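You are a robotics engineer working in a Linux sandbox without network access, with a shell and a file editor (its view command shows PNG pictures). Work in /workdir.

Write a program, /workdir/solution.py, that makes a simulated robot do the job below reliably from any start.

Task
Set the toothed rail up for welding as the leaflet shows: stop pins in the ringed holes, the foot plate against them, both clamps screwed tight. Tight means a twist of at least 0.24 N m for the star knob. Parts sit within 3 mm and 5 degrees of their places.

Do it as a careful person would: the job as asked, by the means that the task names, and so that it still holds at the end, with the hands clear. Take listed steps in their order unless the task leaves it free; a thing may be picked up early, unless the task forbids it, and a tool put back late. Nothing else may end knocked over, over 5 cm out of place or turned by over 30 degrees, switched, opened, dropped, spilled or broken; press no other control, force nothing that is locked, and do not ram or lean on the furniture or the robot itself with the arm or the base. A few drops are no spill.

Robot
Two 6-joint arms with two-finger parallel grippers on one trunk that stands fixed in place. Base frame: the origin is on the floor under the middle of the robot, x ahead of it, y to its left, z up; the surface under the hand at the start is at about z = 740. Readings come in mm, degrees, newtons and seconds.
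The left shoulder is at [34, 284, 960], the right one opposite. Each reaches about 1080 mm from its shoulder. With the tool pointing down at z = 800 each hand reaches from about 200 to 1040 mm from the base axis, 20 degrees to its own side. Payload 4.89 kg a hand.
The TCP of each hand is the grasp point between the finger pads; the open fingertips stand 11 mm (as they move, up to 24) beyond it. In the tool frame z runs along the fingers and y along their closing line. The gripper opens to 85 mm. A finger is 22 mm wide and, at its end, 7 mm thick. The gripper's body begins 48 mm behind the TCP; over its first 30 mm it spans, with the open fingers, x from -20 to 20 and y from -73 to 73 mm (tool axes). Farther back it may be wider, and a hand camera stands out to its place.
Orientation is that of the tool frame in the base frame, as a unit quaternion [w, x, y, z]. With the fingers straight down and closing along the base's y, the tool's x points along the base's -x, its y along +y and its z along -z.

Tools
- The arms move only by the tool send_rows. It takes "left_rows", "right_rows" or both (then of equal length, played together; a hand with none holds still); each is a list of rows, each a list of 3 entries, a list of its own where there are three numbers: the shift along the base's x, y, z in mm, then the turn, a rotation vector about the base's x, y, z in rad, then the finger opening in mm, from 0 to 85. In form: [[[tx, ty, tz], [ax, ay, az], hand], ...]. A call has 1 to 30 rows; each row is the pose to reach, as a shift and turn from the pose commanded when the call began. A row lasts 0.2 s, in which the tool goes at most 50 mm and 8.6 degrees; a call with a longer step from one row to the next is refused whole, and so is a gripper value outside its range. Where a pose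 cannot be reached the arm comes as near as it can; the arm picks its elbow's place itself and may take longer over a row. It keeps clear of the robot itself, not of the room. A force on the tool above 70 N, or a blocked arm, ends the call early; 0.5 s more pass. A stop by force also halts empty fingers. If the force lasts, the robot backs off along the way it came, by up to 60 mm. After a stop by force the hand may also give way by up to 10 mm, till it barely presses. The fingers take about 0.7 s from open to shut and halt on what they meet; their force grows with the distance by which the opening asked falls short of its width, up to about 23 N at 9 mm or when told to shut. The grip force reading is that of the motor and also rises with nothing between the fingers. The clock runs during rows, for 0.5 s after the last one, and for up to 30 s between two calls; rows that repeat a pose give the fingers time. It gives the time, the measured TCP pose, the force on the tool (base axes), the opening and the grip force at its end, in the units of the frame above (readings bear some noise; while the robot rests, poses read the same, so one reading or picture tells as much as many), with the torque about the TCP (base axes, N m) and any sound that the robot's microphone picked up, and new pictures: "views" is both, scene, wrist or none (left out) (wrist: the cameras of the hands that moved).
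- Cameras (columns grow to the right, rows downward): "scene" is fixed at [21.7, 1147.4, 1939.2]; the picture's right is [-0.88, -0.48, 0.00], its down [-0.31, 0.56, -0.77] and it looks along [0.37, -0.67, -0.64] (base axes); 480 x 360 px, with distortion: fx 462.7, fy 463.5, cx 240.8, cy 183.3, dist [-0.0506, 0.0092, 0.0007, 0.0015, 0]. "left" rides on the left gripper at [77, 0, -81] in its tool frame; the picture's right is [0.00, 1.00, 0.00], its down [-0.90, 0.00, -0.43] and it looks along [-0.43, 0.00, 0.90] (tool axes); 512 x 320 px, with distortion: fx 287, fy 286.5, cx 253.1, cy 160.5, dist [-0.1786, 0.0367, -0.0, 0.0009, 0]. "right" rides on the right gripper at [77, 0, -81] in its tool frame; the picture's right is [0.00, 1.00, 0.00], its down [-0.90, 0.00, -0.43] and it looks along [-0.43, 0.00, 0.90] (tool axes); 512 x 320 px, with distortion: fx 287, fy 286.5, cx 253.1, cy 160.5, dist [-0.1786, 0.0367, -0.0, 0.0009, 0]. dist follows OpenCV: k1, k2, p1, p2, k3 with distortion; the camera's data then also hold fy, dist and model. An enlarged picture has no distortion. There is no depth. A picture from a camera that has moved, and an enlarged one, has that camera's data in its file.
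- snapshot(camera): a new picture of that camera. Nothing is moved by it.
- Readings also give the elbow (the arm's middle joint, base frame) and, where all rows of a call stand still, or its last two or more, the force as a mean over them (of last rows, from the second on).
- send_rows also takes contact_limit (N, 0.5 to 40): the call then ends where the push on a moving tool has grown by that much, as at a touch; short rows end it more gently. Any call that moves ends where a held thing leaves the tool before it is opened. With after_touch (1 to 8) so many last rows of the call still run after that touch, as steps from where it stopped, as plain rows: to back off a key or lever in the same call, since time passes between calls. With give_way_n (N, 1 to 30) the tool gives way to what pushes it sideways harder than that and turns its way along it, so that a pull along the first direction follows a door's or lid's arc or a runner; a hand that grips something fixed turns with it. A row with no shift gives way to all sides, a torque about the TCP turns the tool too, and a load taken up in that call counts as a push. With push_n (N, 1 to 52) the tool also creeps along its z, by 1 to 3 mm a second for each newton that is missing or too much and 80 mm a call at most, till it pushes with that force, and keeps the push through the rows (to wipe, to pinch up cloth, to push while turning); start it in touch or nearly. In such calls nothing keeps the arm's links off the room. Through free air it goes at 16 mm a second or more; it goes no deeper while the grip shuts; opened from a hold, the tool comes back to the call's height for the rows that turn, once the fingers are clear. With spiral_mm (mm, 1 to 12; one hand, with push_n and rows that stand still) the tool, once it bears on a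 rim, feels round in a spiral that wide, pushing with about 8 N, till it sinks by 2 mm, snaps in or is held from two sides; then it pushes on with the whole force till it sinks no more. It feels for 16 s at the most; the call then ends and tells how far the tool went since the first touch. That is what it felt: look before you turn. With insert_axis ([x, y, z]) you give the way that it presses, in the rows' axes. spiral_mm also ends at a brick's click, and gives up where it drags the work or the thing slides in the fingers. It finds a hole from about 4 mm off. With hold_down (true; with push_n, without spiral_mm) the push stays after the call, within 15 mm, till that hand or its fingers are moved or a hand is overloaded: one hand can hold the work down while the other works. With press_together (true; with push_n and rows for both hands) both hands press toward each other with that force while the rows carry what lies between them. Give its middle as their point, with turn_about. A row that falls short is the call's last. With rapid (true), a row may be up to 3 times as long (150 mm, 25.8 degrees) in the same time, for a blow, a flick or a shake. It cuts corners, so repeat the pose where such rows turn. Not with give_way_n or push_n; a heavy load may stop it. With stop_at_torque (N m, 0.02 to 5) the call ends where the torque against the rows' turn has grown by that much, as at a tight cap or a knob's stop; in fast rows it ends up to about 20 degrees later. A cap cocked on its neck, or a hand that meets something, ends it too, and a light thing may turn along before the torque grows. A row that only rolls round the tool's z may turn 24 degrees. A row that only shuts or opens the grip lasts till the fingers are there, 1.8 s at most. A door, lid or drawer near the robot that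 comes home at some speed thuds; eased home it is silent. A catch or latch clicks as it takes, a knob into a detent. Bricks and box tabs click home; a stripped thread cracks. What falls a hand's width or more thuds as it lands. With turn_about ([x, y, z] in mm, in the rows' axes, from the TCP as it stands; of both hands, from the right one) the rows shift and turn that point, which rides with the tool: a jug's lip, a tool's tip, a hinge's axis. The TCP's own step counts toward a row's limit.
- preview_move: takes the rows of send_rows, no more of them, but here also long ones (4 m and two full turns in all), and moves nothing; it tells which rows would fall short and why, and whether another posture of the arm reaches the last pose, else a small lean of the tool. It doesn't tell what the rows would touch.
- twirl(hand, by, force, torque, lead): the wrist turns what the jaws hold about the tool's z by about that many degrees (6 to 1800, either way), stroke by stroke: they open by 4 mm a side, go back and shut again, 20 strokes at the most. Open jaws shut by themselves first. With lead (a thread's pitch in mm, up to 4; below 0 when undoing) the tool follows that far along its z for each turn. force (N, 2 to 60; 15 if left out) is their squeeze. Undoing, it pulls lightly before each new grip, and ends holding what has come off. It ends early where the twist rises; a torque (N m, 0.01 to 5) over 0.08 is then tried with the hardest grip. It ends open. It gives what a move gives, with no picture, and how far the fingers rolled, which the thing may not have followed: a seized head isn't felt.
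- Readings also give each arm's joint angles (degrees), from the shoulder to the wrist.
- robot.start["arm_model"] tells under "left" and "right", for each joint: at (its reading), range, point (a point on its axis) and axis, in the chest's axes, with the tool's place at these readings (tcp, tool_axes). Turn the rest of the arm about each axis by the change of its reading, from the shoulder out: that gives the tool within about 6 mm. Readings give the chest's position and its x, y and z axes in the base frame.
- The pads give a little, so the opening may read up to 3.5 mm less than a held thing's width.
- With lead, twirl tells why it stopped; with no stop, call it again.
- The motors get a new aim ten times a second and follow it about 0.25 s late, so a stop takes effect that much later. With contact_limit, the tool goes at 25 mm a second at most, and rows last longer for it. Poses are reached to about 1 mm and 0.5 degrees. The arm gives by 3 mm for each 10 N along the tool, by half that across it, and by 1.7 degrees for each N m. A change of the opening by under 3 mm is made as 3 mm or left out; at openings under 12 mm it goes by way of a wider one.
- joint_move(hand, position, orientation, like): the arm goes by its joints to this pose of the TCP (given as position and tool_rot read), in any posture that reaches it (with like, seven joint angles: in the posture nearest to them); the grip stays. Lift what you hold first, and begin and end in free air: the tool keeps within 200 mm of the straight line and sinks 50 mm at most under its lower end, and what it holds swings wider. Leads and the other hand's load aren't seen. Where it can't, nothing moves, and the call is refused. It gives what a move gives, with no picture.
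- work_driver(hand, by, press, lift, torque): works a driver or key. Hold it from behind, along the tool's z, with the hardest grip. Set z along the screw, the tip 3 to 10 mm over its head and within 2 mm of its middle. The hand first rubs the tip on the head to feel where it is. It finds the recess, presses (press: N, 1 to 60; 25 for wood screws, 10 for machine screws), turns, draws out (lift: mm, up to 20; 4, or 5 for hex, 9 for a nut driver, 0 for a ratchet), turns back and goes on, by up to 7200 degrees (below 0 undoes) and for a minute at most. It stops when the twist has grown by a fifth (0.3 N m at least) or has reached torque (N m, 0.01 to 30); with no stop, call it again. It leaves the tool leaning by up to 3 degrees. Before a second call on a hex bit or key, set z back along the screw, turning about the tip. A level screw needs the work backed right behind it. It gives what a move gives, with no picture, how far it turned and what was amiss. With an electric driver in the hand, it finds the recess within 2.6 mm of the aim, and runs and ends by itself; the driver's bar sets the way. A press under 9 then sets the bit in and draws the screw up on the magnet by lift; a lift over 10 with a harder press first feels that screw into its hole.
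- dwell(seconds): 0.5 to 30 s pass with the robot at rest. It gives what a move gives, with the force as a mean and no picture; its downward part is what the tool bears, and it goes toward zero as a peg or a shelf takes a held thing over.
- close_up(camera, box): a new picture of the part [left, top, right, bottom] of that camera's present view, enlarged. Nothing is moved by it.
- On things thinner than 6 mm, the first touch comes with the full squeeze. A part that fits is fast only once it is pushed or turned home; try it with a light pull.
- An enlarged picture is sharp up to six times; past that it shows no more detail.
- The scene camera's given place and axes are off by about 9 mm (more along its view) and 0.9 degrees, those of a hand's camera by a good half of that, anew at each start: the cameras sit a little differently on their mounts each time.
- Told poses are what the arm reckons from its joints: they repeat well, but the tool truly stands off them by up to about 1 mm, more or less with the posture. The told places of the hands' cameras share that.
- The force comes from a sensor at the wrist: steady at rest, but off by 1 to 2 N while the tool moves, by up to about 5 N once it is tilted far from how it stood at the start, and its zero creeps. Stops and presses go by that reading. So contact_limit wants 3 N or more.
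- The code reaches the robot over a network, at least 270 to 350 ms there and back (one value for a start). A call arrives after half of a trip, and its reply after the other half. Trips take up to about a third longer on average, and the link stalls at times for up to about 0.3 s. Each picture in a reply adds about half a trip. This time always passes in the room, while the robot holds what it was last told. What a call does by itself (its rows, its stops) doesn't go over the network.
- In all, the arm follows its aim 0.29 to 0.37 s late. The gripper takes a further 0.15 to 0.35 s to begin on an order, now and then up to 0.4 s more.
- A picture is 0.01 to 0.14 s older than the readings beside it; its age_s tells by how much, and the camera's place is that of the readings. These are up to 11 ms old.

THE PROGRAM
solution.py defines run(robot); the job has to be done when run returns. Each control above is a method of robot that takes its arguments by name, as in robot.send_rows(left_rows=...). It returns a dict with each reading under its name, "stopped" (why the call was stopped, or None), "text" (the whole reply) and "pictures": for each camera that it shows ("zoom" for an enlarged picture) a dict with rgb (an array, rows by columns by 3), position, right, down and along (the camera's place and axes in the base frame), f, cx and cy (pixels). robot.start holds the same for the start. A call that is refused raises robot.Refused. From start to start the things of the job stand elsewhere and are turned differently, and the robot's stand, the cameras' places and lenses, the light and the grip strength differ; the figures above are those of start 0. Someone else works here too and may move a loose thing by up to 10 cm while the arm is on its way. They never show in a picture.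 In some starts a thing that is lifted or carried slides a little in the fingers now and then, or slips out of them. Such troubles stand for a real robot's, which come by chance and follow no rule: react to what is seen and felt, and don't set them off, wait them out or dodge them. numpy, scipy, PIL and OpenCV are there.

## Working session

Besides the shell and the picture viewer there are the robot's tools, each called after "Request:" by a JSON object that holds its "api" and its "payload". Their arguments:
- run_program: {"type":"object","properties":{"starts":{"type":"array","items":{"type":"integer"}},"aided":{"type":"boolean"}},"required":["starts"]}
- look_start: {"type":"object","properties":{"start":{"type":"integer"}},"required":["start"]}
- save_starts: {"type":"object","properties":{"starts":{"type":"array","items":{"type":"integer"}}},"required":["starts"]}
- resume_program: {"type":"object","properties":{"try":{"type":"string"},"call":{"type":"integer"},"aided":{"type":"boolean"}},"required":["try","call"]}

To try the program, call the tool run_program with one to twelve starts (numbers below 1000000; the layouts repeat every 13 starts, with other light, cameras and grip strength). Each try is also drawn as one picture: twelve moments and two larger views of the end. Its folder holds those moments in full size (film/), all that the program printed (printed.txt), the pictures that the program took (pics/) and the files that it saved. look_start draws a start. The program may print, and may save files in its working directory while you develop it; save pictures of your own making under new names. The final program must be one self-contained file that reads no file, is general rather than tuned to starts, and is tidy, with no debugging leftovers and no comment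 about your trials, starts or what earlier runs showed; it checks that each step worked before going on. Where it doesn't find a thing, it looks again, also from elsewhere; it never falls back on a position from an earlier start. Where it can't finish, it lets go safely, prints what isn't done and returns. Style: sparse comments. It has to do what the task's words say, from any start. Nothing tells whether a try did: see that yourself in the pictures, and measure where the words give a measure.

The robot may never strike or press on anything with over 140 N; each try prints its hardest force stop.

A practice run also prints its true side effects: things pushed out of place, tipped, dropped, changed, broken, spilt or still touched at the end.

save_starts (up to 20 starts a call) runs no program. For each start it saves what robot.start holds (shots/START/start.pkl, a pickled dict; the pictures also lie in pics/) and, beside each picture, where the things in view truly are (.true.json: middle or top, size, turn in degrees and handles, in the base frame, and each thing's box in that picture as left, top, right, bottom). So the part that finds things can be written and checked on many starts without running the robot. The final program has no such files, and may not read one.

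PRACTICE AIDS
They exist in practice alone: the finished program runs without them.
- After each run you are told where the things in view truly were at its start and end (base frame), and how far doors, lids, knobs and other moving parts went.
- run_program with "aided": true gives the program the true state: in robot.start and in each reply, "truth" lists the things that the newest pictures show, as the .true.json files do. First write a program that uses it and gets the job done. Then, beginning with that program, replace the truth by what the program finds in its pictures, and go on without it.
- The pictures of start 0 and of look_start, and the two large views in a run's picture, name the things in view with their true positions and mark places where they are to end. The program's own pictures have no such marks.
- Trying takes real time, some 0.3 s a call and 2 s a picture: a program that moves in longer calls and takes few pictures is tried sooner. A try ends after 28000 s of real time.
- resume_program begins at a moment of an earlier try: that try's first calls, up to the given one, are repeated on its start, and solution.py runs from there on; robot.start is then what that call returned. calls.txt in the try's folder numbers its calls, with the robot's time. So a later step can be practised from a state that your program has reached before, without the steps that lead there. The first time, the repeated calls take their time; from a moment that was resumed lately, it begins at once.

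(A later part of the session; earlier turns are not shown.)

```bash
cd /workdir/dev; cat plan.py parts.py arm.py
```

```text
from loose import *  # dev


class Relief:
    """The heights of everything on the table, widened by three margins."""
    CORNER, SHAPE = np.array([150, -850]), (1250, 1700)

    def __init__(self, things, table):
        heights = np.full(self.SHAPE, table, np.float32)
        for part, T in things:
            P = put(T, part.skin)
            np.maximum.at(heights, self.cells(P), P[:, 2].astype(np.float32))
        self.table = table
        self.maps = [cv2.dilate(heights, cv2.getStructuringElement(cv2.MORPH_ELLIPSE, (2 * r + 1,) * 2)) for r in (2, 5, 10)]

    def cells(self, P):
        return tuple(np.clip(np.round(P[:, :2] - self.CORNER).astype(int), 0, np.array(self.SHAPE) - 1).T)

    def gaps(self, P):
        """How far points stand clear of it all, for each margin."""
        cells = self.cells(P)
        return np.array([(P[:, 2] - heights[cells]).min() for heights in self.maps])

    def free_spot(self, side, radius, farthest=500):
        """A bare piece of table where the arm of that side works easily."""
        bare = cv2.distanceTransform((self.maps[0] < self.table + 1).astype(np.uint8), cv2.DIST_L2, 3)
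        spots = np.array([[x, y * side, self.table] for x in range(580, 800, 15) for y in range(100, farthest, 15)])
        merit = np.minimum(bare[self.cells(spots)], radius + 110)
        return spots[np.argmax(merit - 0.05 * norm(spots[:, :2] - (660, 280 * side), axis=1))]


Grip = collections.namedtuple('Grip', 'G width cost')
Way = collections.namedtuple('Way', 'cost grip T opening')
Plan = collections.namedtuple('Plan', 'cost arm grip goal open_to_take open_to_leave')


def grips(across, width, holds, leans=(0,), down=-Z):
    """Tool poses in a part's frame. A hold is (point, how far the fingertips pass it, cost)."""
    found = []
    for (point, depth, cost), lean, side in itertools.product(holds, leans, (1, -1)):
        z, y = turn(across, lean) @ down, side * across
        found.append(Grip(pose(point + z * (depth - tip(width)), np.stack([np.cross(y, z), y, z], 1)), width, cost))
    return found


def both_ways(*angles):
    return sorted({sign * a for a in angles for sign in (1, -1)})


def edge_grips(across, width, places):
    """Grips on two edges of a plate that has fallen over. A place is (x, z, cost)."""
    holds = [((x, 0, z), depth, 2 + cost + (8 - depth) / 8) for x, z, cost in places for depth in (8, 4, 1.7)]
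    return grips(across, width, holds, both_ways(0, 25, 45, 135, 155) + [180], Y)


ALL_ROUND = both_ways(0, 10, 20, 32, 45, 58, 70, 80, 90, 105, 120, 135, 150, 165) + [180]
GRIPS = {
    PIN: [g for a in range(0, 180, 15) for g in grips(
        turn(Z, a) @ Y, 24, [((0, 0, 13), 9, 0), ((0, 0, 16), 6.5, 0.3), ((0, 0, 13), 5, 0.5), ((0, 0, 8), 6, 0.6),
                             ((0, 0, 12), 2.5, 4)], ALL_ROUND)] +
         grips(Z, 38, [((0, 0, 5), 7, 2)], ALL_ROUND, X),
    FOOT: grips(Y, 50, [((x - 1, 0, 4), 2.5, abs(x) / 10) for x in (0, -12, 12, -25, 25)]),
    TOOTHED: grips(Y, 5, [((x, 0, 30), 13, abs(x + 5) / 10) for x in (-5, -15, 5, -25, -35)]) +
             grips(Y, 5, [((x, 0, 30), 10, 1 + abs(x + 5) / 10) for x in (-5, 5, -15, -25)], both_ways(20, 40)) +
             grips(Y, 5, [((-5, 0, 12), 13, 2)], (180,)) +
             edge_grips(Z, 54, [(5.3, 27, 0), (-29.3, 27, 1)]),
    END: grips(X, 48, [((0, 0, 35), depth, (15 - depth) / 10) for depth in (15, 9, 5)]) +
         grips(X, 48, [((0, 0, 28), 8, 2)], both_ways(25, 155) + [180]) +
         grips(Y, 5, [((x, 0, 44), 12, 3) for x in (-17, 0, 17)], both_ways(0, 30, 60, 90)) +
         edge_grips(X, 48, [(0, 28, 0), (0, 14, 1)]) + edge_grips(Z, 71, [(0, 28.5, 0)]),
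    RIB: grips(X, 48, [((0, 0, 28), 8, 0), ((0, 0, 28), 3, 1)]) +
         grips(X, 48, [((0, 0, 18), 8, 2)], both_ways(25, 155) + [180]) +
         grips(Y, 5, [((x, 0, 36), 9, 3) for x in (-17, 0, 17)], both_ways(0, 30, 60, 90)) +
         edge_grips(X, 48, [(0, 21, 0), (0, 11, 1)]) + edge_grips(Z, 42, [(0, 21, 0), (-10, 21, 1), (10, 21, 1)]),
    CLAMP: grips(Y, 22, [((x, 0, 14), depth, abs(x + 3) / 10 + (7 - depth) / 5) for x in (-3, -10, -17, 4, 14)
                         for depth in (7, 4.5, 3)], both_ways(0, 9.5, 20, 30)) +
           grips(Y, 22, [((x, 0, 14), depth, 4 - depth / 4) for x in (-3, -14, 10) for depth in (4.5, -4)],
                 both_ways(45, 70, 90, 110, 135, 160) + [180]) +
           grips(X, 58, [((1, 0, 14), depth, 4 - depth / 4) for depth in (4.5, -0.5, -4)], ALL_ROUND) +
           grips(Z, 12, [((x, 0, 14), 7, 3) for x in (0, 15)], ALL_ROUND, Y),
    KNOB: [g for a in range(0, 180, 30) for width, cost in [(39.6, 1) if a % 60 else (35, 0)]
           for depth, more in ((7, 0), (3, 1), (-1, 3))
           for g in grips(turn(Z, a) @ Y, width, [((0, 0, 17), depth, cost + more)], ALL_ROUND)],
}


class Planner:
    """Chooses grips for one arm among the things of one relief."""

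    def __init__(self, arm, part, relief):
        self.arm, self.part, self.relief, self.judged = arm, part, relief, {}
        self.options = GRIPS[part]
        self.G, self.costs = np.array([g.G for g in self.options]), np.array([g.cost for g in self.options])

    def room(self, P, width):
        """The cost of the hand's standing at P, and how wide it may open there."""
        key = (P.round(2) + 0.0).tobytes(), width
        if key not in self.judged:
            def cost(opening):
                tight = self.relief.gaps(put(P, hand_points(opening))) < 0.7
                return np.inf if tight[0] else tight @ np.array([0, 1.0, 0.4])

            free = cost(width) < np.inf and all(self.arm.joints(pose(h * Z) @ P) is not None for h in (0, 50))
            self.judged[key] = min((cost(width + play) + extra, width + play)
                                   for play, extra in ((12, 0), (8, 0.5), (5, 1.5))) if free else (np.inf, 0)
        return self.judged[key]

    def postures(self, poses, facing=None):
        """The tool's pose for each pose of the part and each grip, and what that posture costs."""
        P = np.reshape(poses, (-1, 1, 4, 4)) @ self.G
        tilt = angle(P[..., :3, 2], -Z)
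        costs = np.where(tilt < 66, (tilt / 30) ** 2, np.inf) + 0.15 * (1 - P[..., 1, 1])
        if facing is not None:
            costs[(P[..., :3, :3] * facing).sum((-1, -2)) < 2.99] = np.inf
        return P, costs

    def direct(self, T, goals, facing=None):
        """The best way to take the part from T to one of the goals, with the tool facing as asked there; or None."""
        (takes, at_first), (leaves, at_last) = self.postures(T), self.postures(goals, facing)
        costs, best, least = at_first + at_last + self.costs, None, np.inf
        for i, k in zip(*np.unravel_index(np.argsort(costs, axis=None), costs.shape)):
            if costs[i, k] >= least - 0.05:
                break
            grip = self.options[k]
            first, take = self.room(takes[0, k], grip.width)
            if costs[i, k] + first < least:
                second, leave = self.room(leaves[i, k], grip.width)
                if costs[i, k] + first + second < least:
                    least = costs[i, k] + first + second
                    best = Plan(least, self.arm, grip, goals[i], take, leave)
        return best

    def by_stages(self, T, goals, facing):
        """A first step where no one grip serves: the part is laid on the table so that a later one does."""
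        spot = self.relief.free_spot(self.arm.side, self.part.radius)
        stages = [resting(self.part, rest, yaw, spot) for rest in self.part.rests if rest.stable
                  for yaw in np.arange(0, rest.period, 30)]
        for _ in range(2):
            onward = [(plan.cost, S) for S in stages for plan in [self.direct(S, goals, facing)] if plan]
            plans = [(cost + plan.cost, plan) for cost, S in onward for plan in [self.direct(T, [S])] if plan]
            if plans or not onward:
                break
            goals, facing = [S for _, S in onward], None
        return min(plans, key=lambda p: p[0])[1] if plans else None

    def ways(self, poses, facing=None):
        """Every grip that suits the part in one of these poses."""
        P, costs = self.postures(poses, facing)
        found = [Way(costs[i, k] + self.costs[k] + extra, self.options[k], poses[i], opening)
                 for i, k in np.argwhere(costs < np.inf) for extra, opening in [self.room(P[i, k], self.options[k].width)]]
        return sorted((way for way in found if way.cost < np.inf), key=lambda way: way.cost)

    def hand_over(self, taker, T, goals, facing):
        """Two plans: this arm holds the part out over the table, and the other takes it from there to a goal."""
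        pairs = [(a.cost + b.cost + (spread / 100) ** 2, a, b) for a, b in
                 itertools.product(self.ways([T])[:400], taker.ways(goals[:6], facing)[:60])
                 for spread in [angle(a.grip.G[:3, 2], b.grip.G[:3, 2])] if 60 < spread < 140]
        for cost, a, b in sorted(pairs, key=lambda p: p[0])[:1500]:
            giving = cKDTree(put(a.grip.G, hand_points(a.grip.width + 8)))
            if any(giving.query(put(b.grip.G @ pose(-back * Z), hand_points(b.grip.width + 12)), distance_upper_bound=4)[0].min() < 4
                   for back in (0, 12, 24, 40)):
                continue
            for H in self.meetings(a.grip.G, b.grip.G):
                if max(self.room(H @ a.grip.G, a.grip.width)[0], taker.room(H @ b.grip.G, b.grip.width)[0]) == 0:
                    return [Plan(cost, self.arm, a.grip, H, a.opening, a.grip.width + 8),
                            Plan(cost, taker.arm, b.grip, b.T, b.grip.width + 12, b.opening)]
        return None

    def meetings(self, A, B):
        """Poses of the part, low over the table, in which two hands with these grips slant toward each other."""
        down, over, toward = unit(A[:3, 2] + B[:3, 2]), unit(A[:3, 2] - B[:3, 2]), -self.arm.side * Y
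        level = np.stack([-Z, toward, np.cross(-Z, toward)], 1) @ np.stack([down, over, np.cross(down, over)])
        P = np.vstack([self.part.skin[::5], put(A, hand_points(60)), put(B, hand_points(60))]) - self.part.middle
        spots = [self.relief.free_spot(side * self.arm.side, self.part.radius, far) for far in (400, 260) for side in (1, -1)]
        for spot, yaw in itertools.product(spots, (0, 25, -25, 50, -50)):
            R = turn(Z, yaw) @ level
            yield pose(spot + (45 - self.relief.gaps(spot + P @ R.T)[2]) * Z - R @ self.part.middle, R)
from geo import *  # dev


TABLE_Z = 740.0
FIXTURE_HEIGHT = 36.6
RINGS = np.array([[-125, -25, 0], [-75, 25, 0], [25, 25, 0]], float)
STUDS = np.array([[-100, -55, 0], [50, -55, 0]], float)
STUD_TOP = 30.0
FOOT_PLACE = np.array([-13.2, -11.9, 0])
UPRIGHT = pose(R=turn(X, 90))
Rest = collections.namedtuple('Rest', 'R period raised stable')


def plate(*loops):
    return Solid(loops, -2.5, 2.5, UPRIGHT)


def toothed_outline():
    line = [(-100, 0), (-82, 0), (-82, -7), (-62, -7), (-62, 0), (40, 0), (40, -7), (70, -7), (70, 0), (87, 0), (87, 42)]
    for x, notch in ((74.5, None), (39.9, 23), (5.3, None), (-29.3, -47), (-63.9, None)):
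        line += [(x + 10.7, 42), (x + 6, 54), (x - 6, 54), (x - 10.7, 42)]
        if notch:
            line += [(notch + 3, 42), (notch + 3, 21), (notch - 3, 21), (notch - 3, 42)]
    return line + [(-100, 42)]


def star_outline():
    corners = [(r, 60 * k + a) for k in range(6) for r, a in ((20, -7.8), (20, 7.8), (15, 22.4), (15, 37.6))]
    return [r * turn(Z, a)[:2, 0] for r, a in corners]


def rest(axis=Z, degrees=0.0, period=360.0, raised=0.0, stable=True):
    """A way to rest: a part's tilt, the turn after which it looks the same, and its height over the surface."""
    return Rest(turn(axis, degrees), period, raised, stable)


FIXTURE = Part('fixture', [box(-150, 150, -100, 100, -12, 0, step=4, ends=(1,))],
               marks=[(circle(r, c[:2]), 0.3) for c in RINGS for r in (12.3, 15.5)])
STUD = Part('stud', [Solid([circle(4)], 0, STUD_TOP)])
PIN = Part('stop pin', [Solid([circle(12)], 0, 23, step=1.5), Solid([circle(7.8)], -13.2, 0, step=1.5, ends=(0,))],
           marks=[(circle(10.9), 24)], step=1.5, colour='brass', rests=[rest(period=1), rest(Y, 90), rest(Y, 180, 1)])
FOOT = Part('foot plate', [Solid([rect(-100, 100, -25, 25), rect(-82.5, -61.5, -3, 3), rect(39.5, 70.5, -3, 3),
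                                  rect(86.5, 92.5, -10.5, 10.5)], 0, 8)], colour='steel', rests=[rest(raised=12, stable=False), rest()])
TOOTHED = Part('toothed plate', [plate(toothed_outline())], colour='steel', rests=[rest(X, 90), rest(X, -90)])
RIB = Part('rib', [plate([(-24, 0), (-3, 0), (-3, 21.5), (3, 21.5), (3, 0), (24, 0), (24, 36), (18, 42), (-18, 42),
                          (-24, 36)])], colour='steel', rests=[rest(X, 90)])
END = Part('end plate', [plate(np.vstack([[(-24, 0), (-10, 0), (-10, -7), (10, -7), (10, 0), (24, 0)],
                                          circle(24, (0, 40))[:19]]), circle(5, (0, 48)))], colour='steel', rests=[rest(X, 90)])
CLAMP = Part('clamp', [Solid([rect(-28, 30, -11, 11), circle(4.75)], 8, 20, step=1.5),
                       box(-28, -18, -11, 11, 0, 8, step=1.5, ends=(0,))], colour='red',
             rests=[rest(stable=False), rest(Y, 9.5), rest(X, 90), rest(X, -90), rest(X, 180)])
KNOB = Part('star knob', [Solid([star_outline()], 9, 25, step=1.5), Solid([circle(9)], 0, 9, step=1.5, ends=(0,))],
            colour='dark', rests=[rest(period=60), rest(X, 180, 60)])
KNOB_TIPPED = [rest(X, 90), rest(X, 52)]
HOLDER = Part('plate holder', [box(-115, 115, -50, 50, 0, 6, step=4)] +
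              [box(-115, 115, y - 5, y + 5, 6, 22, step=4, ends=(1,)) for y in (-40.3, -23.7, 23.7, 40.3)],
              colour='wood', rests=[rest(period=180)])
BLOCK = Part('pin block', [box(-85, 85, -22, 22, 0, 22, step=3)], colour='wood', rests=[rest(period=180)])
BATTEN = Part('batten', [box(-55, 55, -8, 8, 0, 8, step=3)], colour='wood', rests=[rest(period=180)])
STAND = Part('plate rest', [box(x - 8, x + 8, -35, 35, -12, -1, step=4) for x in (-32.5, 32.5)] +
             [box(-25, 25, -6, 6, -12, -1, step=4)], colour='wood')
LEAFLET = Part('leaflet', [Solid([[(0, 0), (193, 0), (193, 265)]], -210, 210, pose(R=turn(Z, 90) @ turn(X, 90)), step=20)])
PLATES = (TOOTHED, END, RIB)
COUNTS = {PIN: 3, FOOT: 1, TOOTHED: 1, END: 1, RIB: 2, CLAMP: 2, KNOB: 2, HOLDER: 1, BLOCK: 1, BATTEN: 2}
from parts import *  # dev


class GiveUp(Exception):
    """A step that cannot be finished."""


class Miss(Exception):
    """A try that went wrong; the step can be tried again."""


class Arm:
    """One arm. Poses are in the world frame, which calibration ties to the fixture."""

    def __init__(self, robot, name):
        self.robot, self.name = robot, name
        self.side = 1 if name == 'left' else -1
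        start = robot.start
        model = start['arm_model'][name]
        chest = pose(start['chest position'], np.transpose(start['chest axes']))
        self.used = [k for k, axis in enumerate(model['axis']) if any(axis)]
        self.axes = unit(np.array(model['axis'])[self.used] @ chest[:3, :3].T)
        self.pivots = put(chest, np.array(model['point'])[self.used])
        self.zero, self.range = np.array(model['at'])[self.used], np.array(model['range'])[self.used]
        self.tcp = chest @ pose(model['tcp'], Rotation.from_matrix(np.transpose(model['tool_axes'])).as_matrix())
        self.fix, self.base, self.bias, self.table = np.eye(4), np.eye(4), np.zeros(3), None
        self.read(start)
        self.opening = self.width
        self.wide = Shot(start['pictures'][name], self.fix, self.base, self.width)
        self.T = self.wide.tool
        self.bias = self.T[:3, 3] - self.felt[:3, 3]
        self.sightings, self.moved = 0, False

    def read(self, reply):
        w, x, y, z = reply[self.name + '_tool_rot']
        self.felt = self.base @ pose(reply[self.name + '_position'] + self.bias, Rotation.from_quat([x, y, z, w]).as_matrix())
        self.width = float(reply[self.name + '_gripper_width'])
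        self.force = np.array(reply[self.name + '_contact_force'], float)
        self.torque = np.array(reply[self.name + '_wrist_torque'], float)
        self.angles = np.array(reply[self.name + '_joint angles'])[self.used]

    def joints(self, T, margin=5.0):
        """Joint angles that give a pose, or None where it is out of reach."""
        q = self.zero.copy()
        roll = heading((self.tcp[:3, :3].T @ T[:3, :3] @ swing(T[:3, :3].T @ self.tcp[:3, 2], Z).T)[:, 0])
        q[5] += roll * np.sign(self.axes[5] @ self.tcp[:3, 2])
        for _ in range(30):
            M, axes, pivots = np.eye(4), [], []
            turns = Rotation.from_rotvec(self.axes * np.radians(q - self.zero)[:, None]).as_matrix()
            for axis, pivot, R in zip(self.axes, self.pivots, turns):
                axes.append(M[:3, :3] @ axis)
                pivots.append(put(M, pivot))
                M = M @ pose(pivot - R @ pivot, R)
            M = M @ self.tcp
            error = np.r_[T[:3, 3] - M[:3, 3], 300 * Rotation.from_matrix(T[:3, :3] @ M[:3, :3].T).as_rotvec()]
            if norm(error) < 0.5:
                q[5] = wrap(q[5])
                room = np.minimum(q - self.range[:, 0], self.range[:, 1] - q)
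                return q if room.min() >= margin and room[2] >= 2.5 * margin else None
            J = np.vstack([np.cross(axes, M[:3, 3] - pivots).T, 300 * np.transpose(axes)])
            step = np.degrees(np.linalg.solve(J.T @ J + 30 * np.eye(6), J.T @ error))
            q += step * min(1, 25 / np.abs(step).max())
            q[2] = max(q[2], 3)
        return None

    def path(self, A, B):
        """The straight way from A to B as a function of the share done, and its angle."""
        roll = heading((A[:3, :3].T @ swing(B[:3, 2], A[:3, 2]) @ B[:3, :3])[:, 0])
        if abs(roll) > 20:
            ends = [self.joints(T, -5) for T in (A, B)]
            if all(q is not None for q in ends):
                wrist = (ends[1][5] - ends[0][5]) * np.sign(self.axes[5] @ self.tcp[:3, 2])
                roll = wrist + wrap(roll - wrist)
        lean = angle(A[:3, 2], B[:3, 2])
        return (lambda s: pose(A[:3, 3] + s * (B[:3, 3] - A[:3, 3]),
                               swing(A[:3, 2], B[:3, 2], s) @ A[:3, :3] @ turn(Z, s * roll))), np.hypot(lean, roll)

    def shares(self, A, B, pace, ease=True):
        """Steps along the straight way from A to B, at most `pace` mm and 8 degrees apart."""
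        steps = max(norm(B[:3, 3] - A[:3, 3]) / pace, self.path(A, B)[1] / 8.0)
        n = int(np.ceil(steps + ease * min(steps, 2) + 1e-6))
        speed = np.minimum(np.minimum(np.arange(n), np.arange(n)[::-1]) + 1, 3 if ease else 1)
        return np.cumsum(speed) / speed.sum()

    def rows(self, poses, openings):
        back, rows, last = self.base[:3, :3].T, [], np.zeros(3)
        for T, opening in zip(poses, np.broadcast_to(openings, len(poses))):
            v = back @ Rotation.from_matrix(T[:3, :3] @ self.T[:3, :3].T).as_rotvec()
            last = min(v, v - 2 * np.pi * unit(v), key=lambda w: norm(w - last))
            rows.append([(back @ (T[:3, 3] - self.T[:3, 3])).tolist(), last.tolist(), float(np.clip(opening, 0, 85))])
        return {self.name + '_rows': rows}

    def reaches(self, stops):
        """Whether the robot's own preview lets the arm pass through these poses."""
        poses = [way(s) for A, B in zip([self.T, *stops], stops) for way, degrees in [self.path(A, B)]
                 for s in np.linspace(0, 1, int(degrees / 70) + 2)[1:]]
        try:
            text = self.robot.preview_move(**self.rows(poses[:30], self.opening))['text']
        except self.robot.Refused as e:
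            log('preview refused', e)  # dev
            return True
        if 'fall short' in text: log('preview', text, level=2)  # dev
        return 'would fall short' not in text

    def send(self, poses, openings, **options):
        """Plays poses as rows; True if the call ran to its end."""
        reply = self.robot.send_rows(**self.rows(poses, openings), **options)
        log('send', self.name, len(poses), options, poses[-1][:3, 3] - self.T[:3, 3], 'F', reply[self.name + '_contact_force'], reply[self.name + '_wrist_torque'], 'w', reply[self.name + '_gripper_width'], reply['stopped'] or '', extra(reply), level=2)  # dev
        self.read(reply)
        self.opening, self.stop, self.moved = float(np.ravel(openings)[-1]), reply['stopped'], True
        if 'out of reach' in reply['text']: log('SHORT', [l[:150] for l in reply['text'].split('\n') if 'out of reach' in l], level=2)  # dev
        if self.stop and 'asked' not in self.stop and 'it sank' not in self.stop: log('STOP', self.stop[:64], self.width, self.felt[:3, 3].round(), self.force, level=2 if 'held' in self.stop else 1)  # dev
        short = 'out of reach' in reply['text'] and np.abs(untwist(inv(poses[-1]) @ self.felt)).max() > 1.5
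        if short or 'push_n' in options or 'give_way_n' in options:
            self.T, self.sightings = self.felt, 0
        elif self.stop:
            line = [self.T, *poses]
            shares = np.linspace(0, 1, 21)
            stops = [A @ twist(s * untwist(inv(A) @ B)) for A, B in zip(line, line[1:]) for s in shares]
            near = min(stops, key=lambda T: norm(untwist(inv(T) @ self.felt)))
            self.T = near if norm(near[:3, 3] - self.felt[:3, 3]) < 3 else self.felt
            self.sightings = min(self.sightings, 3 if self.T is near else 0)
        else:
            self.T = poses[-1]
        return not (self.stop or short)

    def play(self, poses, opening=None, **options):
        opening = self.opening if opening is None else opening
        return all(self.send(poses[k:k + 30], opening, **options) for k in range(0, len(poses), 30))

    def move(self, T, opening=None, pace=40.0, **options):
        """Goes straight to a pose; False if it was stopped."""
        way = self.path(self.T, T)[0]
        return self.play([way(s) for s in self.shares(self.T, T, pace, 'contact_limit' not in options)], opening, **options)

    def shift(self, by, **options):
        return self.move(pose(by) @ self.T, **options)

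    def grip(self, opening):
        self.send([self.T, self.T], opening)

    def look(self, at=None, radius=None, free=True):
        """A picture, enlarged about a point if one is given. In free air it also tells where the tool is."""
        if at is None:
            pic = self.robot.snapshot(camera=self.name)['pictures'][self.name]
        else:
            Q = put(inv(self.T @ MOUNT @ self.fix), at)
            size = self.wide.size
            half = np.clip(self.wide.f[0] * radius / norm(Q), size[1] / 10, size[1] / 2) * size / size[1]
            middle = np.clip(self.wide.pixel(Q), half, size - half)
            pic = self.robot.close_up(camera=self.name, box=np.r_[middle - half, middle + half].round().tolist())['pictures']['zoom']
        shot = Shot(pic, self.fix, self.base, self.width, self.table)
        shot.id = record(self, pic)  # dev
        if free and self.moved:
            # The arm settles up to half a millimetre off its command, so the command is known as a running mean.
            error = untwist(inv(self.T) @ shot.tool)
            self.sightings = 1 if np.abs(error).max() > 1.5 else min(self.sightings + 1, 8)
            self.T, self.moved = self.T @ twist(error / self.sightings), False
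        return shot

    def aim(self, at, distance, yaw=0.0, pitch=0.0, above=5.0):
        """The tool pose from which the camera sees a point, `above` degrees over the picture's middle."""
        R = turn(Z, yaw) @ turn(Y, -pitch) @ DOWN
        sight = R @ MOUNT[:3, :3] @ turn(X, above) @ Z
        return pose(at - distance * sight - R @ MOUNT[:3, 3], R)
```

```bash
cd /workdir/dev; cat loose.py fitting.py
```

```text
from sight import *  # dev


def depth_map(shot, known):
    """How far off the known things are, pixel by pixel."""
    P = np.vstack([put(T, part.skin) for part, T in known if part is not LEAFLET])
    uv = np.round(shot.project(P)).astype(int)
    keep, depth = shot.inside(uv), np.full(shot.size[::-1], 1e4, np.float32)
    np.minimum.at(depth, (uv[keep, 1], uv[keep, 0]), norm(P[keep] - shot.eye, axis=1).astype(np.float32))
    return cv2.erode(depth, np.ones((int(shot.f[0] / 130) + 1,) * 2, np.uint8))


def covered(shot, things):
    return cv2.dilate(np.max([silhouette(p, T, shot) for p, T in [*shot.screens, *things]], 0), np.ones((5, 5), np.uint8)) > 0


def lightness(shot):
    return np.log(cv2.GaussianBlur(shot.rgb, (0, 0), 1).mean(2) + 4)


def evidence(part, shot, known, F):
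    """How much each pixel looks like a part; not a number where a known thing looks alike."""
    image = colours(shot)[part.colour].copy()
    v, u = np.mgrid[:shot.size[1], :shot.size[0]]
    P = put(inv(F), shot.at_height(np.c_[u.ravel(), v.ravel()], F[2, 3]))[:, :2].reshape(*u.shape, 2)
    top, rings = np.all(np.abs(P) < (148, 98), axis=2), norm(P[:, :, None] - RINGS[:, :2], axis=3).min(2) < 18
    bare = top & ~rings & (norm(P % 50 - 25, axis=2) > 10.5) & ~covered(shot, [k for k in known if k[0] is not FIXTURE])
    if part.family == 'grey':
        image[covered(shot, [(FIXTURE, F)])] = np.nan
    if part.colour == 'steel' and bare.sum() > 2000:
        # On the fixture, steel is what is lighter than the fixture's own smooth shading.
        light, (x, y) = lightness(shot), np.moveaxis(P / 100, 2, 0)
        terms = np.stack([x ** 0, x, y, x * x, x * y, y * y], 2)
        lighter = light - np.percentile(light[bare], 35)
        for spread in (0.15, 0.1, 0.06, 0.06):
            w = 1 / (1 + (lighter[bare][::7] / spread) ** 2)
            lighter = light - terms @ np.linalg.lstsq(terms[bare][::7] * w[:, None], light[bare][::7] * w, rcond=None)[0]
        image[top] = (rise(lighter, 0.16, 0.14) * colours(shot)['grey'])[top]
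    image[covered(shot, [(p, T) for p, T in known if p.family == part.family and p is not FIXTURE])] = np.nan
    if part is KNOB:
        image[(colours(shot)['brass'] > 0.5) & ~rings & ~covered(shot, [k for k in known if k[0] is PIN])] = 1
    return image.astype(np.float32)


def stars(shots, known, F):
    """Where the outline of an upright knob seems to show on the fixture, whose tone it shares."""
    y, x = np.mgrid[-120:121, -170:171]
    P, edges = put(F, np.dstack([x, y, np.full(x.shape, 25)])), []
    for shot in shots:
        sharp, uv = np.hypot(*np.gradient(lightness(shot))), shot.project(P)
        hidden = shot.sample(uv, np.float32(covered(shot, [k for k in known if k[0] is not FIXTURE]))) + ~shot.inside(uv)
        edges.append(np.where(hidden, 0.3, shot.sample(uv, np.float32(sharp / (sharp + 0.02)))))
    scores = []
    for yaw in range(0, 60, 6):
        line, body = np.zeros((2, 45, 45), np.float32)
        corners = np.round(8 * (star_outline() @ turn(Z, yaw)[:2, :2].T + 22)).astype(np.int32)
        cv2.polylines(line, [corners], True, 1, shift=3)
        cv2.circle(body, (22, 22), 13, 1, -1)
        scores.append(cv2.filter2D(np.mean(edges, 0).astype(np.float32), -1, line / line.sum() - body / body.sum()))
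    score = np.where((np.abs(x) < 150) & (np.abs(y) < 100), np.max(scores, 0), 0)
    return [P.reshape(-1, 3)[score.argmax()] - 12 * Z]


class Cloud:
    """Where in a box of space several shots agree that there is something of a part's colour."""

    def __init__(self, part, shots, known, F, centre, half, cell):
        table = F[2, 3] - FIXTURE_HEIGHT
        self.part, self.low, self.cell = part, np.r_[centre[:2] - half, table - 10], cell
        shape = (np.array([2 * half, 2 * half, 140]) / cell).astype(int)
        self.P = P = self.low + cell * np.indices(shape).reshape(3, -1).T
        self.facets = np.random.default_rng(0).permutation(np.vstack([s.facets() for s in part.solids]))
        total, count, shown = np.zeros((3, len(P)), np.float32)
        for shot in shots:
            uv = shot.project(P)
            value = shot.sample(uv, evidence(part, shot, known, F))
            clear = shot.inside(uv) & (norm(P - shot.eye, axis=1) < shot.sample(uv, depth_map(shot, known)) + 1)
            valid = clear & ~np.isnan(value)
            total += np.where(valid, np.log(0.04 + np.nan_to_num(value)), 0)
            count += valid
            shown += clear
        V = np.where(count > 1, np.exp(total / np.maximum(count, 1)), np.nan)
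        V[(shown == 0) | (P[:, 2] < table) | (count == 1) & (total < -1)] = 0
        self.V = V.reshape(shape).astype(np.float32)

    def blurred(self, mm):
        weight = gaussian_filter(1.0 - np.isnan(self.V), mm / self.cell)
        return np.where(weight > 0.3, gaussian_filter(np.nan_to_num(self.V), mm / self.cell) / np.maximum(weight, 0.3), np.nan)

    def lumps(self):
        """The middles of the lumps that are about as big as the part, the likeliest first."""
        labels = label(np.nan_to_num(self.V) > 0.5, np.ones((3, 3, 3)))[0].ravel()
        sizes = np.bincount(labels) * self.cell ** 3 / self.part.volume
        found = []
        for k in np.flatnonzero((sizes > 0.1) & (sizes < 15)):
            P = self.P[labels == k]
            found.append((abs(np.log(sizes[k] / 1.5)), np.r_[P[:, :2].mean(0), np.percentile(P[:, 2], 35)]))
        return [at for _, at in sorted(found, key=lambda f: f[0])]

    def merit(self, V, step, n, R, p):
        """How well the part's surface follows the cloud's, for many turns R and middles p."""
        points = np.vstack([self.facets[:n, :3] - self.part.middle + side * step * self.facets[:n, 3:] for side in (-0.7, 1)])
        merits = []
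        for k in range(0, len(R), 2000):
            cells = np.float32(R[k:k + 2000] / self.cell) @ np.float32(points.T)
            cells += ((p[k:k + 2000] - self.low) / self.cell + 0.5)[..., None]
            inner, outer = np.split(V.ravel()[np.ravel_multi_index(cells.astype(np.int32).swapaxes(0, 1), V.shape, mode='clip')], 2, 1)
            merits.append(np.nansum(inner - outer, 1) + 0.3 * np.nansum(inner - 0.7, 1))
        return np.concatenate(merits) / (len(points) / 2)

    def poses(self, centre, keep):
        """The part's likeliest poses near a point, by a random search that narrows step by step."""
        part, dice, n = self.part, np.random.default_rng(0), int(2500 * self.part.radius)
        R, p = Rotation.random(n, dice).as_matrix(), centre + dice.normal(0, 3 + part.radius / 7, (n, 3)) * (1, 1, 0.7)
        best = np.argsort(-self.merit(self.blurred(3), 3.5, 60, R, p))[:300]
        R, p = R[best], p[best]
        lever = np.minimum(part.radius, np.ptp(part.hull, axis=0)[[1, 0, 0]] + 20) / 2
        for blur, spreads, n in ((2.5, (4, 3, 2.5, 2), 80), (1, (2, 1.5, 1, 1, 0.6, 0.6), 200)):
            V = self.blurred(blur)
            for spread in spreads:
                moves = dice.normal(0, spread, (24 * len(R), 6)) * dice.uniform(0, 1, (24 * len(R), 6))
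                moves[::24] = 0
                R, p = np.repeat(R, 24, 0) @ Rotation.from_rotvec(moves[:, 3:] / lever).as_matrix(), np.repeat(p, 24, 0) + moves[:, :3]
                merits = self.merit(V, 2 + blur / 2, n, R, p).reshape(-1, 24)
                best = merits.argmax(1) + 24 * np.arange(len(merits))
                R, p = R[best], p[best]
        found = []
        for k in np.argsort(-merits.max(1)):
            T = pose(p[k] - R[k] @ part.middle, R[k])
            if len(found) < keep and all(part.tree.query(put(inv(U) @ T, part.hull))[0].max() > 3 for U in found):
                found.append(T)
        return found


def flipped(part, T, axis):
    """A pose turned over about the middle of the part's main body."""
    body = part.solids[0]
    middle = put(body.frame, np.r_[body.loops[0].min(0) + body.loops[0].max(0), sum(body.z)] / 2)
    return T @ pose(middle, turn(axis, 180)) @ pose(-middle)


def settle(part, shots, known, F, centre, seeds=()):
    """How sure it is that a part lies anyhow near a point, and its pose. Seeds are poses worth a try."""
    cloud = Cloud(part, shots, known, F, centre, part.radius + 35, 1.5 if part.radius < 50 else 2.5)
    others = [(p, T) for p, T in known if norm(put(T, p.middle) - centre) < 120 + p.radius]
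    V, tilt = cloud.blurred(1), min(5.0, 150 / part.radius)

    def judged(T, spread=1.0):
        T, quality = fit(part, T, shots, spread * np.array([1.5, 1.5, 1.5, tilt, tilt, tilt]), others)
        return quality + 0.4 * cloud.merit(V, 2.5, 300, T[None, :3, :3], put(T, part.middle)[None])[0], quality, T

    fits = sorted(map(judged, cloud.poses(centre, 6)), key=lambda f: -f[0])
    fits += [judged(flipped(part, f[2], axis)) for f in fits[:2] for axis in (X, Y, Z)]
    fits += [judged(T, 2.5) for T in seeds]
    score, quality, T = judged(max(fits, key=lambda f: f[0])[2], 0.5)
    log('settled', part.name, untwist(T), '%.2f %.2f' % (score, quality), np.array([f[0] for f in fits]), [s.id for s in shots], level=2)  # dev
    return score, flipped(part, T, X) if part is FOOT and T[2, 2] < 0 else T


def grounded(part, T, floor):
    """A measured pose, set right down on a surface of that height if it nearly rests there."""
    outward, centre = ConvexHull(part.hull).equations[:, :3] @ T[:3, :3].T, put(T, part.middle)
    U = pose(centre, swing(outward[outward[:, 2].argmin()], -Z)) @ pose(-centre) @ T
    U[2, 3] += floor - put(U, part.hull)[:, 2].min()
    return U if norm(put(U, part.hull) - put(T, part.hull), axis=1).max() < 3 else T
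from calib import *  # dev


def fit(part, T, shots, sigma, others=(), frame=None, crosswise=False):
    """Fits a part's edges to shots. sigma is how far it may be off, along and about the axes of `frame`.

    With `crosswise`, only edges that run across the picture count. Returns the pose and the share of edges found."""
    frame = pose(put(T, part.middle)) if frame is None else frame
    sigma, local = np.asarray(sigma, float), inv(frame) @ T
    dice = np.random.default_rng(0).uniform(-1, 1, (2500, 6))

    def placed(x):
        return frame @ twist(x) @ local

    def edges(x):
        for shot in shots:
            P, t = part.visible(placed(x), shot, others)
            uv, n = normals(shot, put(placed(x), P), t @ placed(x)[:3, :3].T)
            keep = np.abs(n[:, 1]) >= 0.6 * crosswise
            if keep.any():
                yield shot, P[keep], uv[keep], n[keep]

    x = np.zeros(6)
    for share in (2.2, 0.6):
        tries = x + share * sigma * dice
        merit, count = np.zeros(len(tries)), 0
        for shot, P, uv, n in edges(x):
            J = np.stack([((shot.project(put(placed(x + 0.01 * e), P)) - uv) * n).sum(1) / 0.01 for e in np.eye(6)])
            offsets = (tries - x) @ J
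            reach = int(min(np.abs(offsets).max(), 60)) + 1
            s, g = profiles(shot, uv, n, reach)
            g = gaussian_filter1d(g / (g + 8), max(reach / 8, 0.5), axis=1)
            merit += g[np.arange(len(P)), np.clip(np.round((offsets - s[0]) * 2).astype(int), 0, len(s) - 1)].sum(1)
            count += len(P)
        if count < 12:
            return T, 0.0
        x = tries[np.argmax(merit / count - 0.003 * ((tries / np.maximum(sigma, 1e-6)) ** 2).sum(1))]
    for reach in (3.0, 2.0, 1.5):
        found = [(shot, P, uv + n * offset[:, None], n, weight)
                 for shot, P, uv, n in edges(x) for offset, weight in [match(shot, uv, n, reach)]]
        if not found:
            return T, 0.0

        def residual(x):
            return np.concatenate([((shot.project(put(placed(x), P)) - uv) * n).sum(1) for shot, P, uv, n, _ in found])

        weights = np.concatenate([f[4] for f in found])
        x = solve(residual, 0.1 * weights, sigma, reach / 2.2, x)
    return placed(x), float(np.mean(weights * np.exp(-0.5 * (residual(x) / 0.9) ** 2)))
```

```bash
cd /workdir/dev; cat devhead.py tr.sh show.py; cat /workdir/runs/020_start57/trace.txt | grep -v "^ *[0-9.]* send" | grep -n "seat\|checked\|level\|plan\|gap\|DROP" | cut -c1-200 | head -80
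```

```text
import pickle as _pk, numpy as _np, builtins as _b
_np.set_printoptions(precision=2, suppress=True, linewidth=220)
_N, _J, _T = [0], [], [None]
def log(*a, level=1):
    if level == 1: print(*a)
    with open('trace.txt', 'a') as f: print(*a, file=f)
def record(arm, pic):
    _N[0] += 1
    _pk.dump(dict(pic=pic, fix=arm.fix, base=arm.base, width=arm.width, table=arm.table, things=[(t.part.name, t.T, t.G, t.goal is not None, t.measured) for t in _J[0].things] if _J else None, truth=_T[0]), open('s%03d.pkl' % _N[0], 'wb'))
    log('shot', _N[0], arm.name, level=2)
    return _N[0]
def extra(reply):
    _T[0] = reply.get('truth', _T[0])
    return {k: v for k, v in reply.items() if not k.startswith(('left', 'right', 'chest', 'clock')) and k not in ('stopped', 'text', 'pictures', 'truth')}
_b.log, _b.record, _b.extra = log, record, extra
SCREW = True
# usage: tr.sh run start pattern before after
grep -m1 -B $4 -A $5 "$3" /workdir/runs/$(printf %03d $1)_start$2/trace.txt | grep -v "^shot" | sed -e 's/stopped in row \([0-9]*\) ([a-z]* hand): \(.\{22\}\).*/STOP\1 \2/' -e "s/{'contact_limit': \([0-9]*\)}/c\1/" -e 's/  */ /g' -e 's/^send //' -e 's/ {}//g' | cut -c1-170
import sys
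from viz import *
n,st=int(sys.argv[1]),int(sys.argv[2]); ks=list(map(int,sys.argv[3:]))
ims=[]
for k in ks:
    s=load(n,k,st); im=np.clip(255*(bgr(s)/255)**0.7,0,255).astype(np.uint8).copy(); cv2.putText(im,str(k),(5,20),0,.7,(0,255,255),2); ims.append(im)
    print(k,s.rgb.shape,s.tool[:3,3])
tile([cv2.resize(i,(512,320)) for i in ims],2 if len(ims)<5 else 3)
74:plan stop pin True right 0.0 [  0.     0.    28.33   0.   180.     0.  ] 24 (36, 36)
95:seat stop pin 0 [ 0.87 -0.15 -0.3  -0.15 -0.27  0.1 ]
104:checked stop pin [ 0.01 -0.12  0.1   0.19 -0.03 -0.08] q 0.69 [29, 30, 31]
105:  level [-0.02 -0.24  0.    0.    0.   -0.07]
111:plan stop pin True right 0.9 [ -3.71  -3.71  27.4  -61.68 148.9   10.88] 24 (36, 36)
132:seat stop pin 0 [-0.39 -0.19  0.8   0.08 -0.3   0.26]
141:checked stop pin [-0.24  0.01  0.2   0.25  0.02  0.19] q 0.71 [39, 40, 41]
142:  level [-0.17 -0.16  0.    0.    0.    0.2 ]
148:plan stop pin True right 0.0 [  0.     0.    28.33   0.   180.     0.  ] 24 (36, 36)
173:seat stop pin 0 [ 0.95  0.69 -0.2  -0.54  0.1  -0.03]
182:checked stop pin [ 0.27  0.29  0.41  0.03 -0.6   0.14] q 0.76 [50, 51, 52]
183:  level [-0.02  0.31  0.    0.    0.    0.16]
202:plan foot plate True left 0.3 [ -1.     0.    22.76 180.    -0.     0.  ] 50 (62, 62)
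222:seat foot plate 0 [-0.44  0.26  0.09  0.04 -0.09 -0.11]
235:checked foot plate [-1.36  1.11  0.33  0.28  0.   -0.03] q 0.81 [62, 63, 64]
236:  level [-1.21  1.07  0.    0.    0.   -0.01]
243:checked foot plate [-1.43  1.18  0.26  0.57 -0.06 -0.03] q 0.80 [65, 66, 67]
244:  level [-1.04  1.19  0.    0.    0.    0.03]
245:gap [-0.03 -0.06 -0.11] [-13.04 -11.91   0.     0.     0.     0.03]
246:plan toothed plate True left 0.2 [ -5.     0.    41.62   0.   180.     0.  ] 5 (17, 17)
273:checked foot plate [-1.22  1.16  0.08  0.78  0.08  0.03] q 0.64 [72, 73, 74]
274:  level [-0.5   1.18  0.    0.    0.    0.05]
275:gap [ 0.51 -0.02 -0.11] [-12.5  -11.92   0.     0.     0.     0.05]
297:plan toothed plate True left 7.9 [-29.3   18.79  27.    90.    -0.    -0.  ] 54 (66, 62)
298:plan toothed plate True right 7.9 [  10.      0.     43.74   -0.   -160.     -0.  ] 5 (17, 17)
334:seat toothed plate 0 [-0.02  0.23  0.55 -0.25 -0.08  0.16]
344:checked toothed plate [ 0.09  0.11  0.87  0.2  -0.19  0.14] q 0.66 [92, 93, 94]
345:  level [ 0.16 -0.07  0.    0.    0.    0.09]
353:checked foot plate [-0.6   0.97  0.35  0.86  0.07  0.2 ] q 0.82 [95, 96, 97]
354:  level [-0.18  1.11  0.    0.    0.    0.31]
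355:gap [ 0.89  0.33 -0.21] [-12.18 -11.99   0.     0.     0.     0.31]
363:checked toothed plate [-0.13  0.15  0.54  0.2  -0.16  0.18] q 0.68 [98, 99, 100]
364:  level [0.04 0.09 0.   0.   0.   0.16]
386:checked foot plate [-1.76  1.12  0.36  0.94  0.15  0.29] q 0.76 [103, 104, 105]
387:  level [-1.35  1.27  0.    0.    0.    0.35]
388:gap [-0.27  0.21 -0.4 ] [-13.35 -11.83   0.     0.     0.     0.35]
389:plan end plate True left 0.8 [  0.     0.    47.61 127.28 127.28   0.  ] 48 (60, 60)
410:seat end plate 0 [-0.56 -0.54  5.34 -0.05  0.3  -0.2 ]
416:seat end plate 1 [-0.62 -0.56  5.29 -0.1   0.38 -0.17]
422:seat end plate 2 [-0.29 -0.45  5.87 -0.11  0.36 -0.18]
428:seat end plate 3 [-0.15 -0.37  6.03 -0.08  0.38 -0.16]
434:seat end plate 4 [-0.25 -0.37  5.96 -0.14  0.33 -0.15]
440:seat end plate 5 [-0.26 -0.22  6.33 -0.23  0.35 -0.14]
446:seat end plate 6 [-0.55 -0.65  5.25 -0.25  0.49 -0.11]
452:seat end plate 7 [ 0.27 -0.16  6.48 -0.22  0.42 -0.14]
458:seat end plate 8 [-0.02 -0.19  6.3  -0.26  0.38 -0.15]
464:seat end plate 9 [ 0.19 -0.13  6.36 -0.03  0.11 -0.14]
470:seat end plate 10 [-0.08 -0.31  6.04 -0.08  0.11 -0.13]
476:seat end plate 11 [-0.14 -0.29  6.06 -0.37  0.15 -0.14]
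488:seat end plate 0 [ 0.62 -0.18  0.04  0.05  0.07  0.1 ]
497:checked foot plate [-1.45  1.22  0.19  1.19 -0.05  0.23] q 0.76 [125, 126, 127]
498:  level [-1.08  1.44  0.    0.    0.    0.42]
499:gap [ 0.02  0.12 -0.62] [-13.08 -11.66   0.     0.     0.     0.42]
520:plan end plate True left 0.8 [  0.     0.    47.61 127.28 127.28   0.  ] 48 (60, 60)
546:checked foot plate [-1.2   0.65  0.14  0.95  0.02 -0.19] q 0.76 [140, 141, 142]
547:  level [-1.01  0.73  0.    0.    0.   -0.18]
548:gap [-0.05  0.18  0.5 ] [-13.01 -12.37   0.     0.     0.    -0.18]
579:checked foot plate [-1.35  0.67  0.13  1.11 -0.08 -0.18] q 0.76 [151, 152, 153]
580:  level [-0.88  0.82  0.    0.    0.   -0.06]
581:gap [0.11 0.21 0.31] [-12.88 -12.28   0.     0.     0.    -0.06]
610:checked foot plate [-1.45  0.52  0.46  0.56  0.07 -0.13] q 0.77 [162, 163, 164]
611:  level [-0.97  0.55  0.    0.    0.   -0.09]
612:gap [0.01 0.46 0.61] [-12.97 -12.55   0.     0.     0.    -0.09]
620:checked toothed plate [-0.97 -0.56  0.25 -0.06 -0.29 -0.22] q 0.70 [165, 166, 167]
621:  level [-0.8  -0.45  0.    0.    0.   -0.24]
643:checked foot plate [-1.62  0.94  0.38  1.03  0.    0.26] q 0.81 [170, 171, 172]
644:  level [-1.28  1.04  0.    0.    0.    0.28]
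645:gap [-0.22  0.36 -0.13] [-13.28 -12.06   0.     0.     0.     0.28]
674:checked foot plate [-1.57  1.02  0.52  0.97  0.01  0.28] q 0.80 [181, 182, 183]
675:  level [-1.22  1.09  0.    0.    0.    0.3 ]
676:gap [-0.15  0.33 -0.2 ] [-13.22 -12.01   0.     0.     0.     0.3 ]
705:checked foot plate [-1.67  1.15  0.2   1.23 -0.06  0.27] q 0.80 [192, 193, 194]
706:  level [-1.1   1.3   0.    0.    0.    0.36]
707:gap [-0.01  0.2  -0.44] [-13.1  -11.8    0.     0.     0.     0.36]
736:checked foot plate [-1.68  1.09  0.12  1.28 -0.05  0.25] q 0.84 [203, 204, 205]
737:  level [-1.18  1.21  0.    0.    0.    0.36]
738:gap [-0.1   0.28 -0.35] [-13.18 -11.89   0.     0.     0.     0.36]
```

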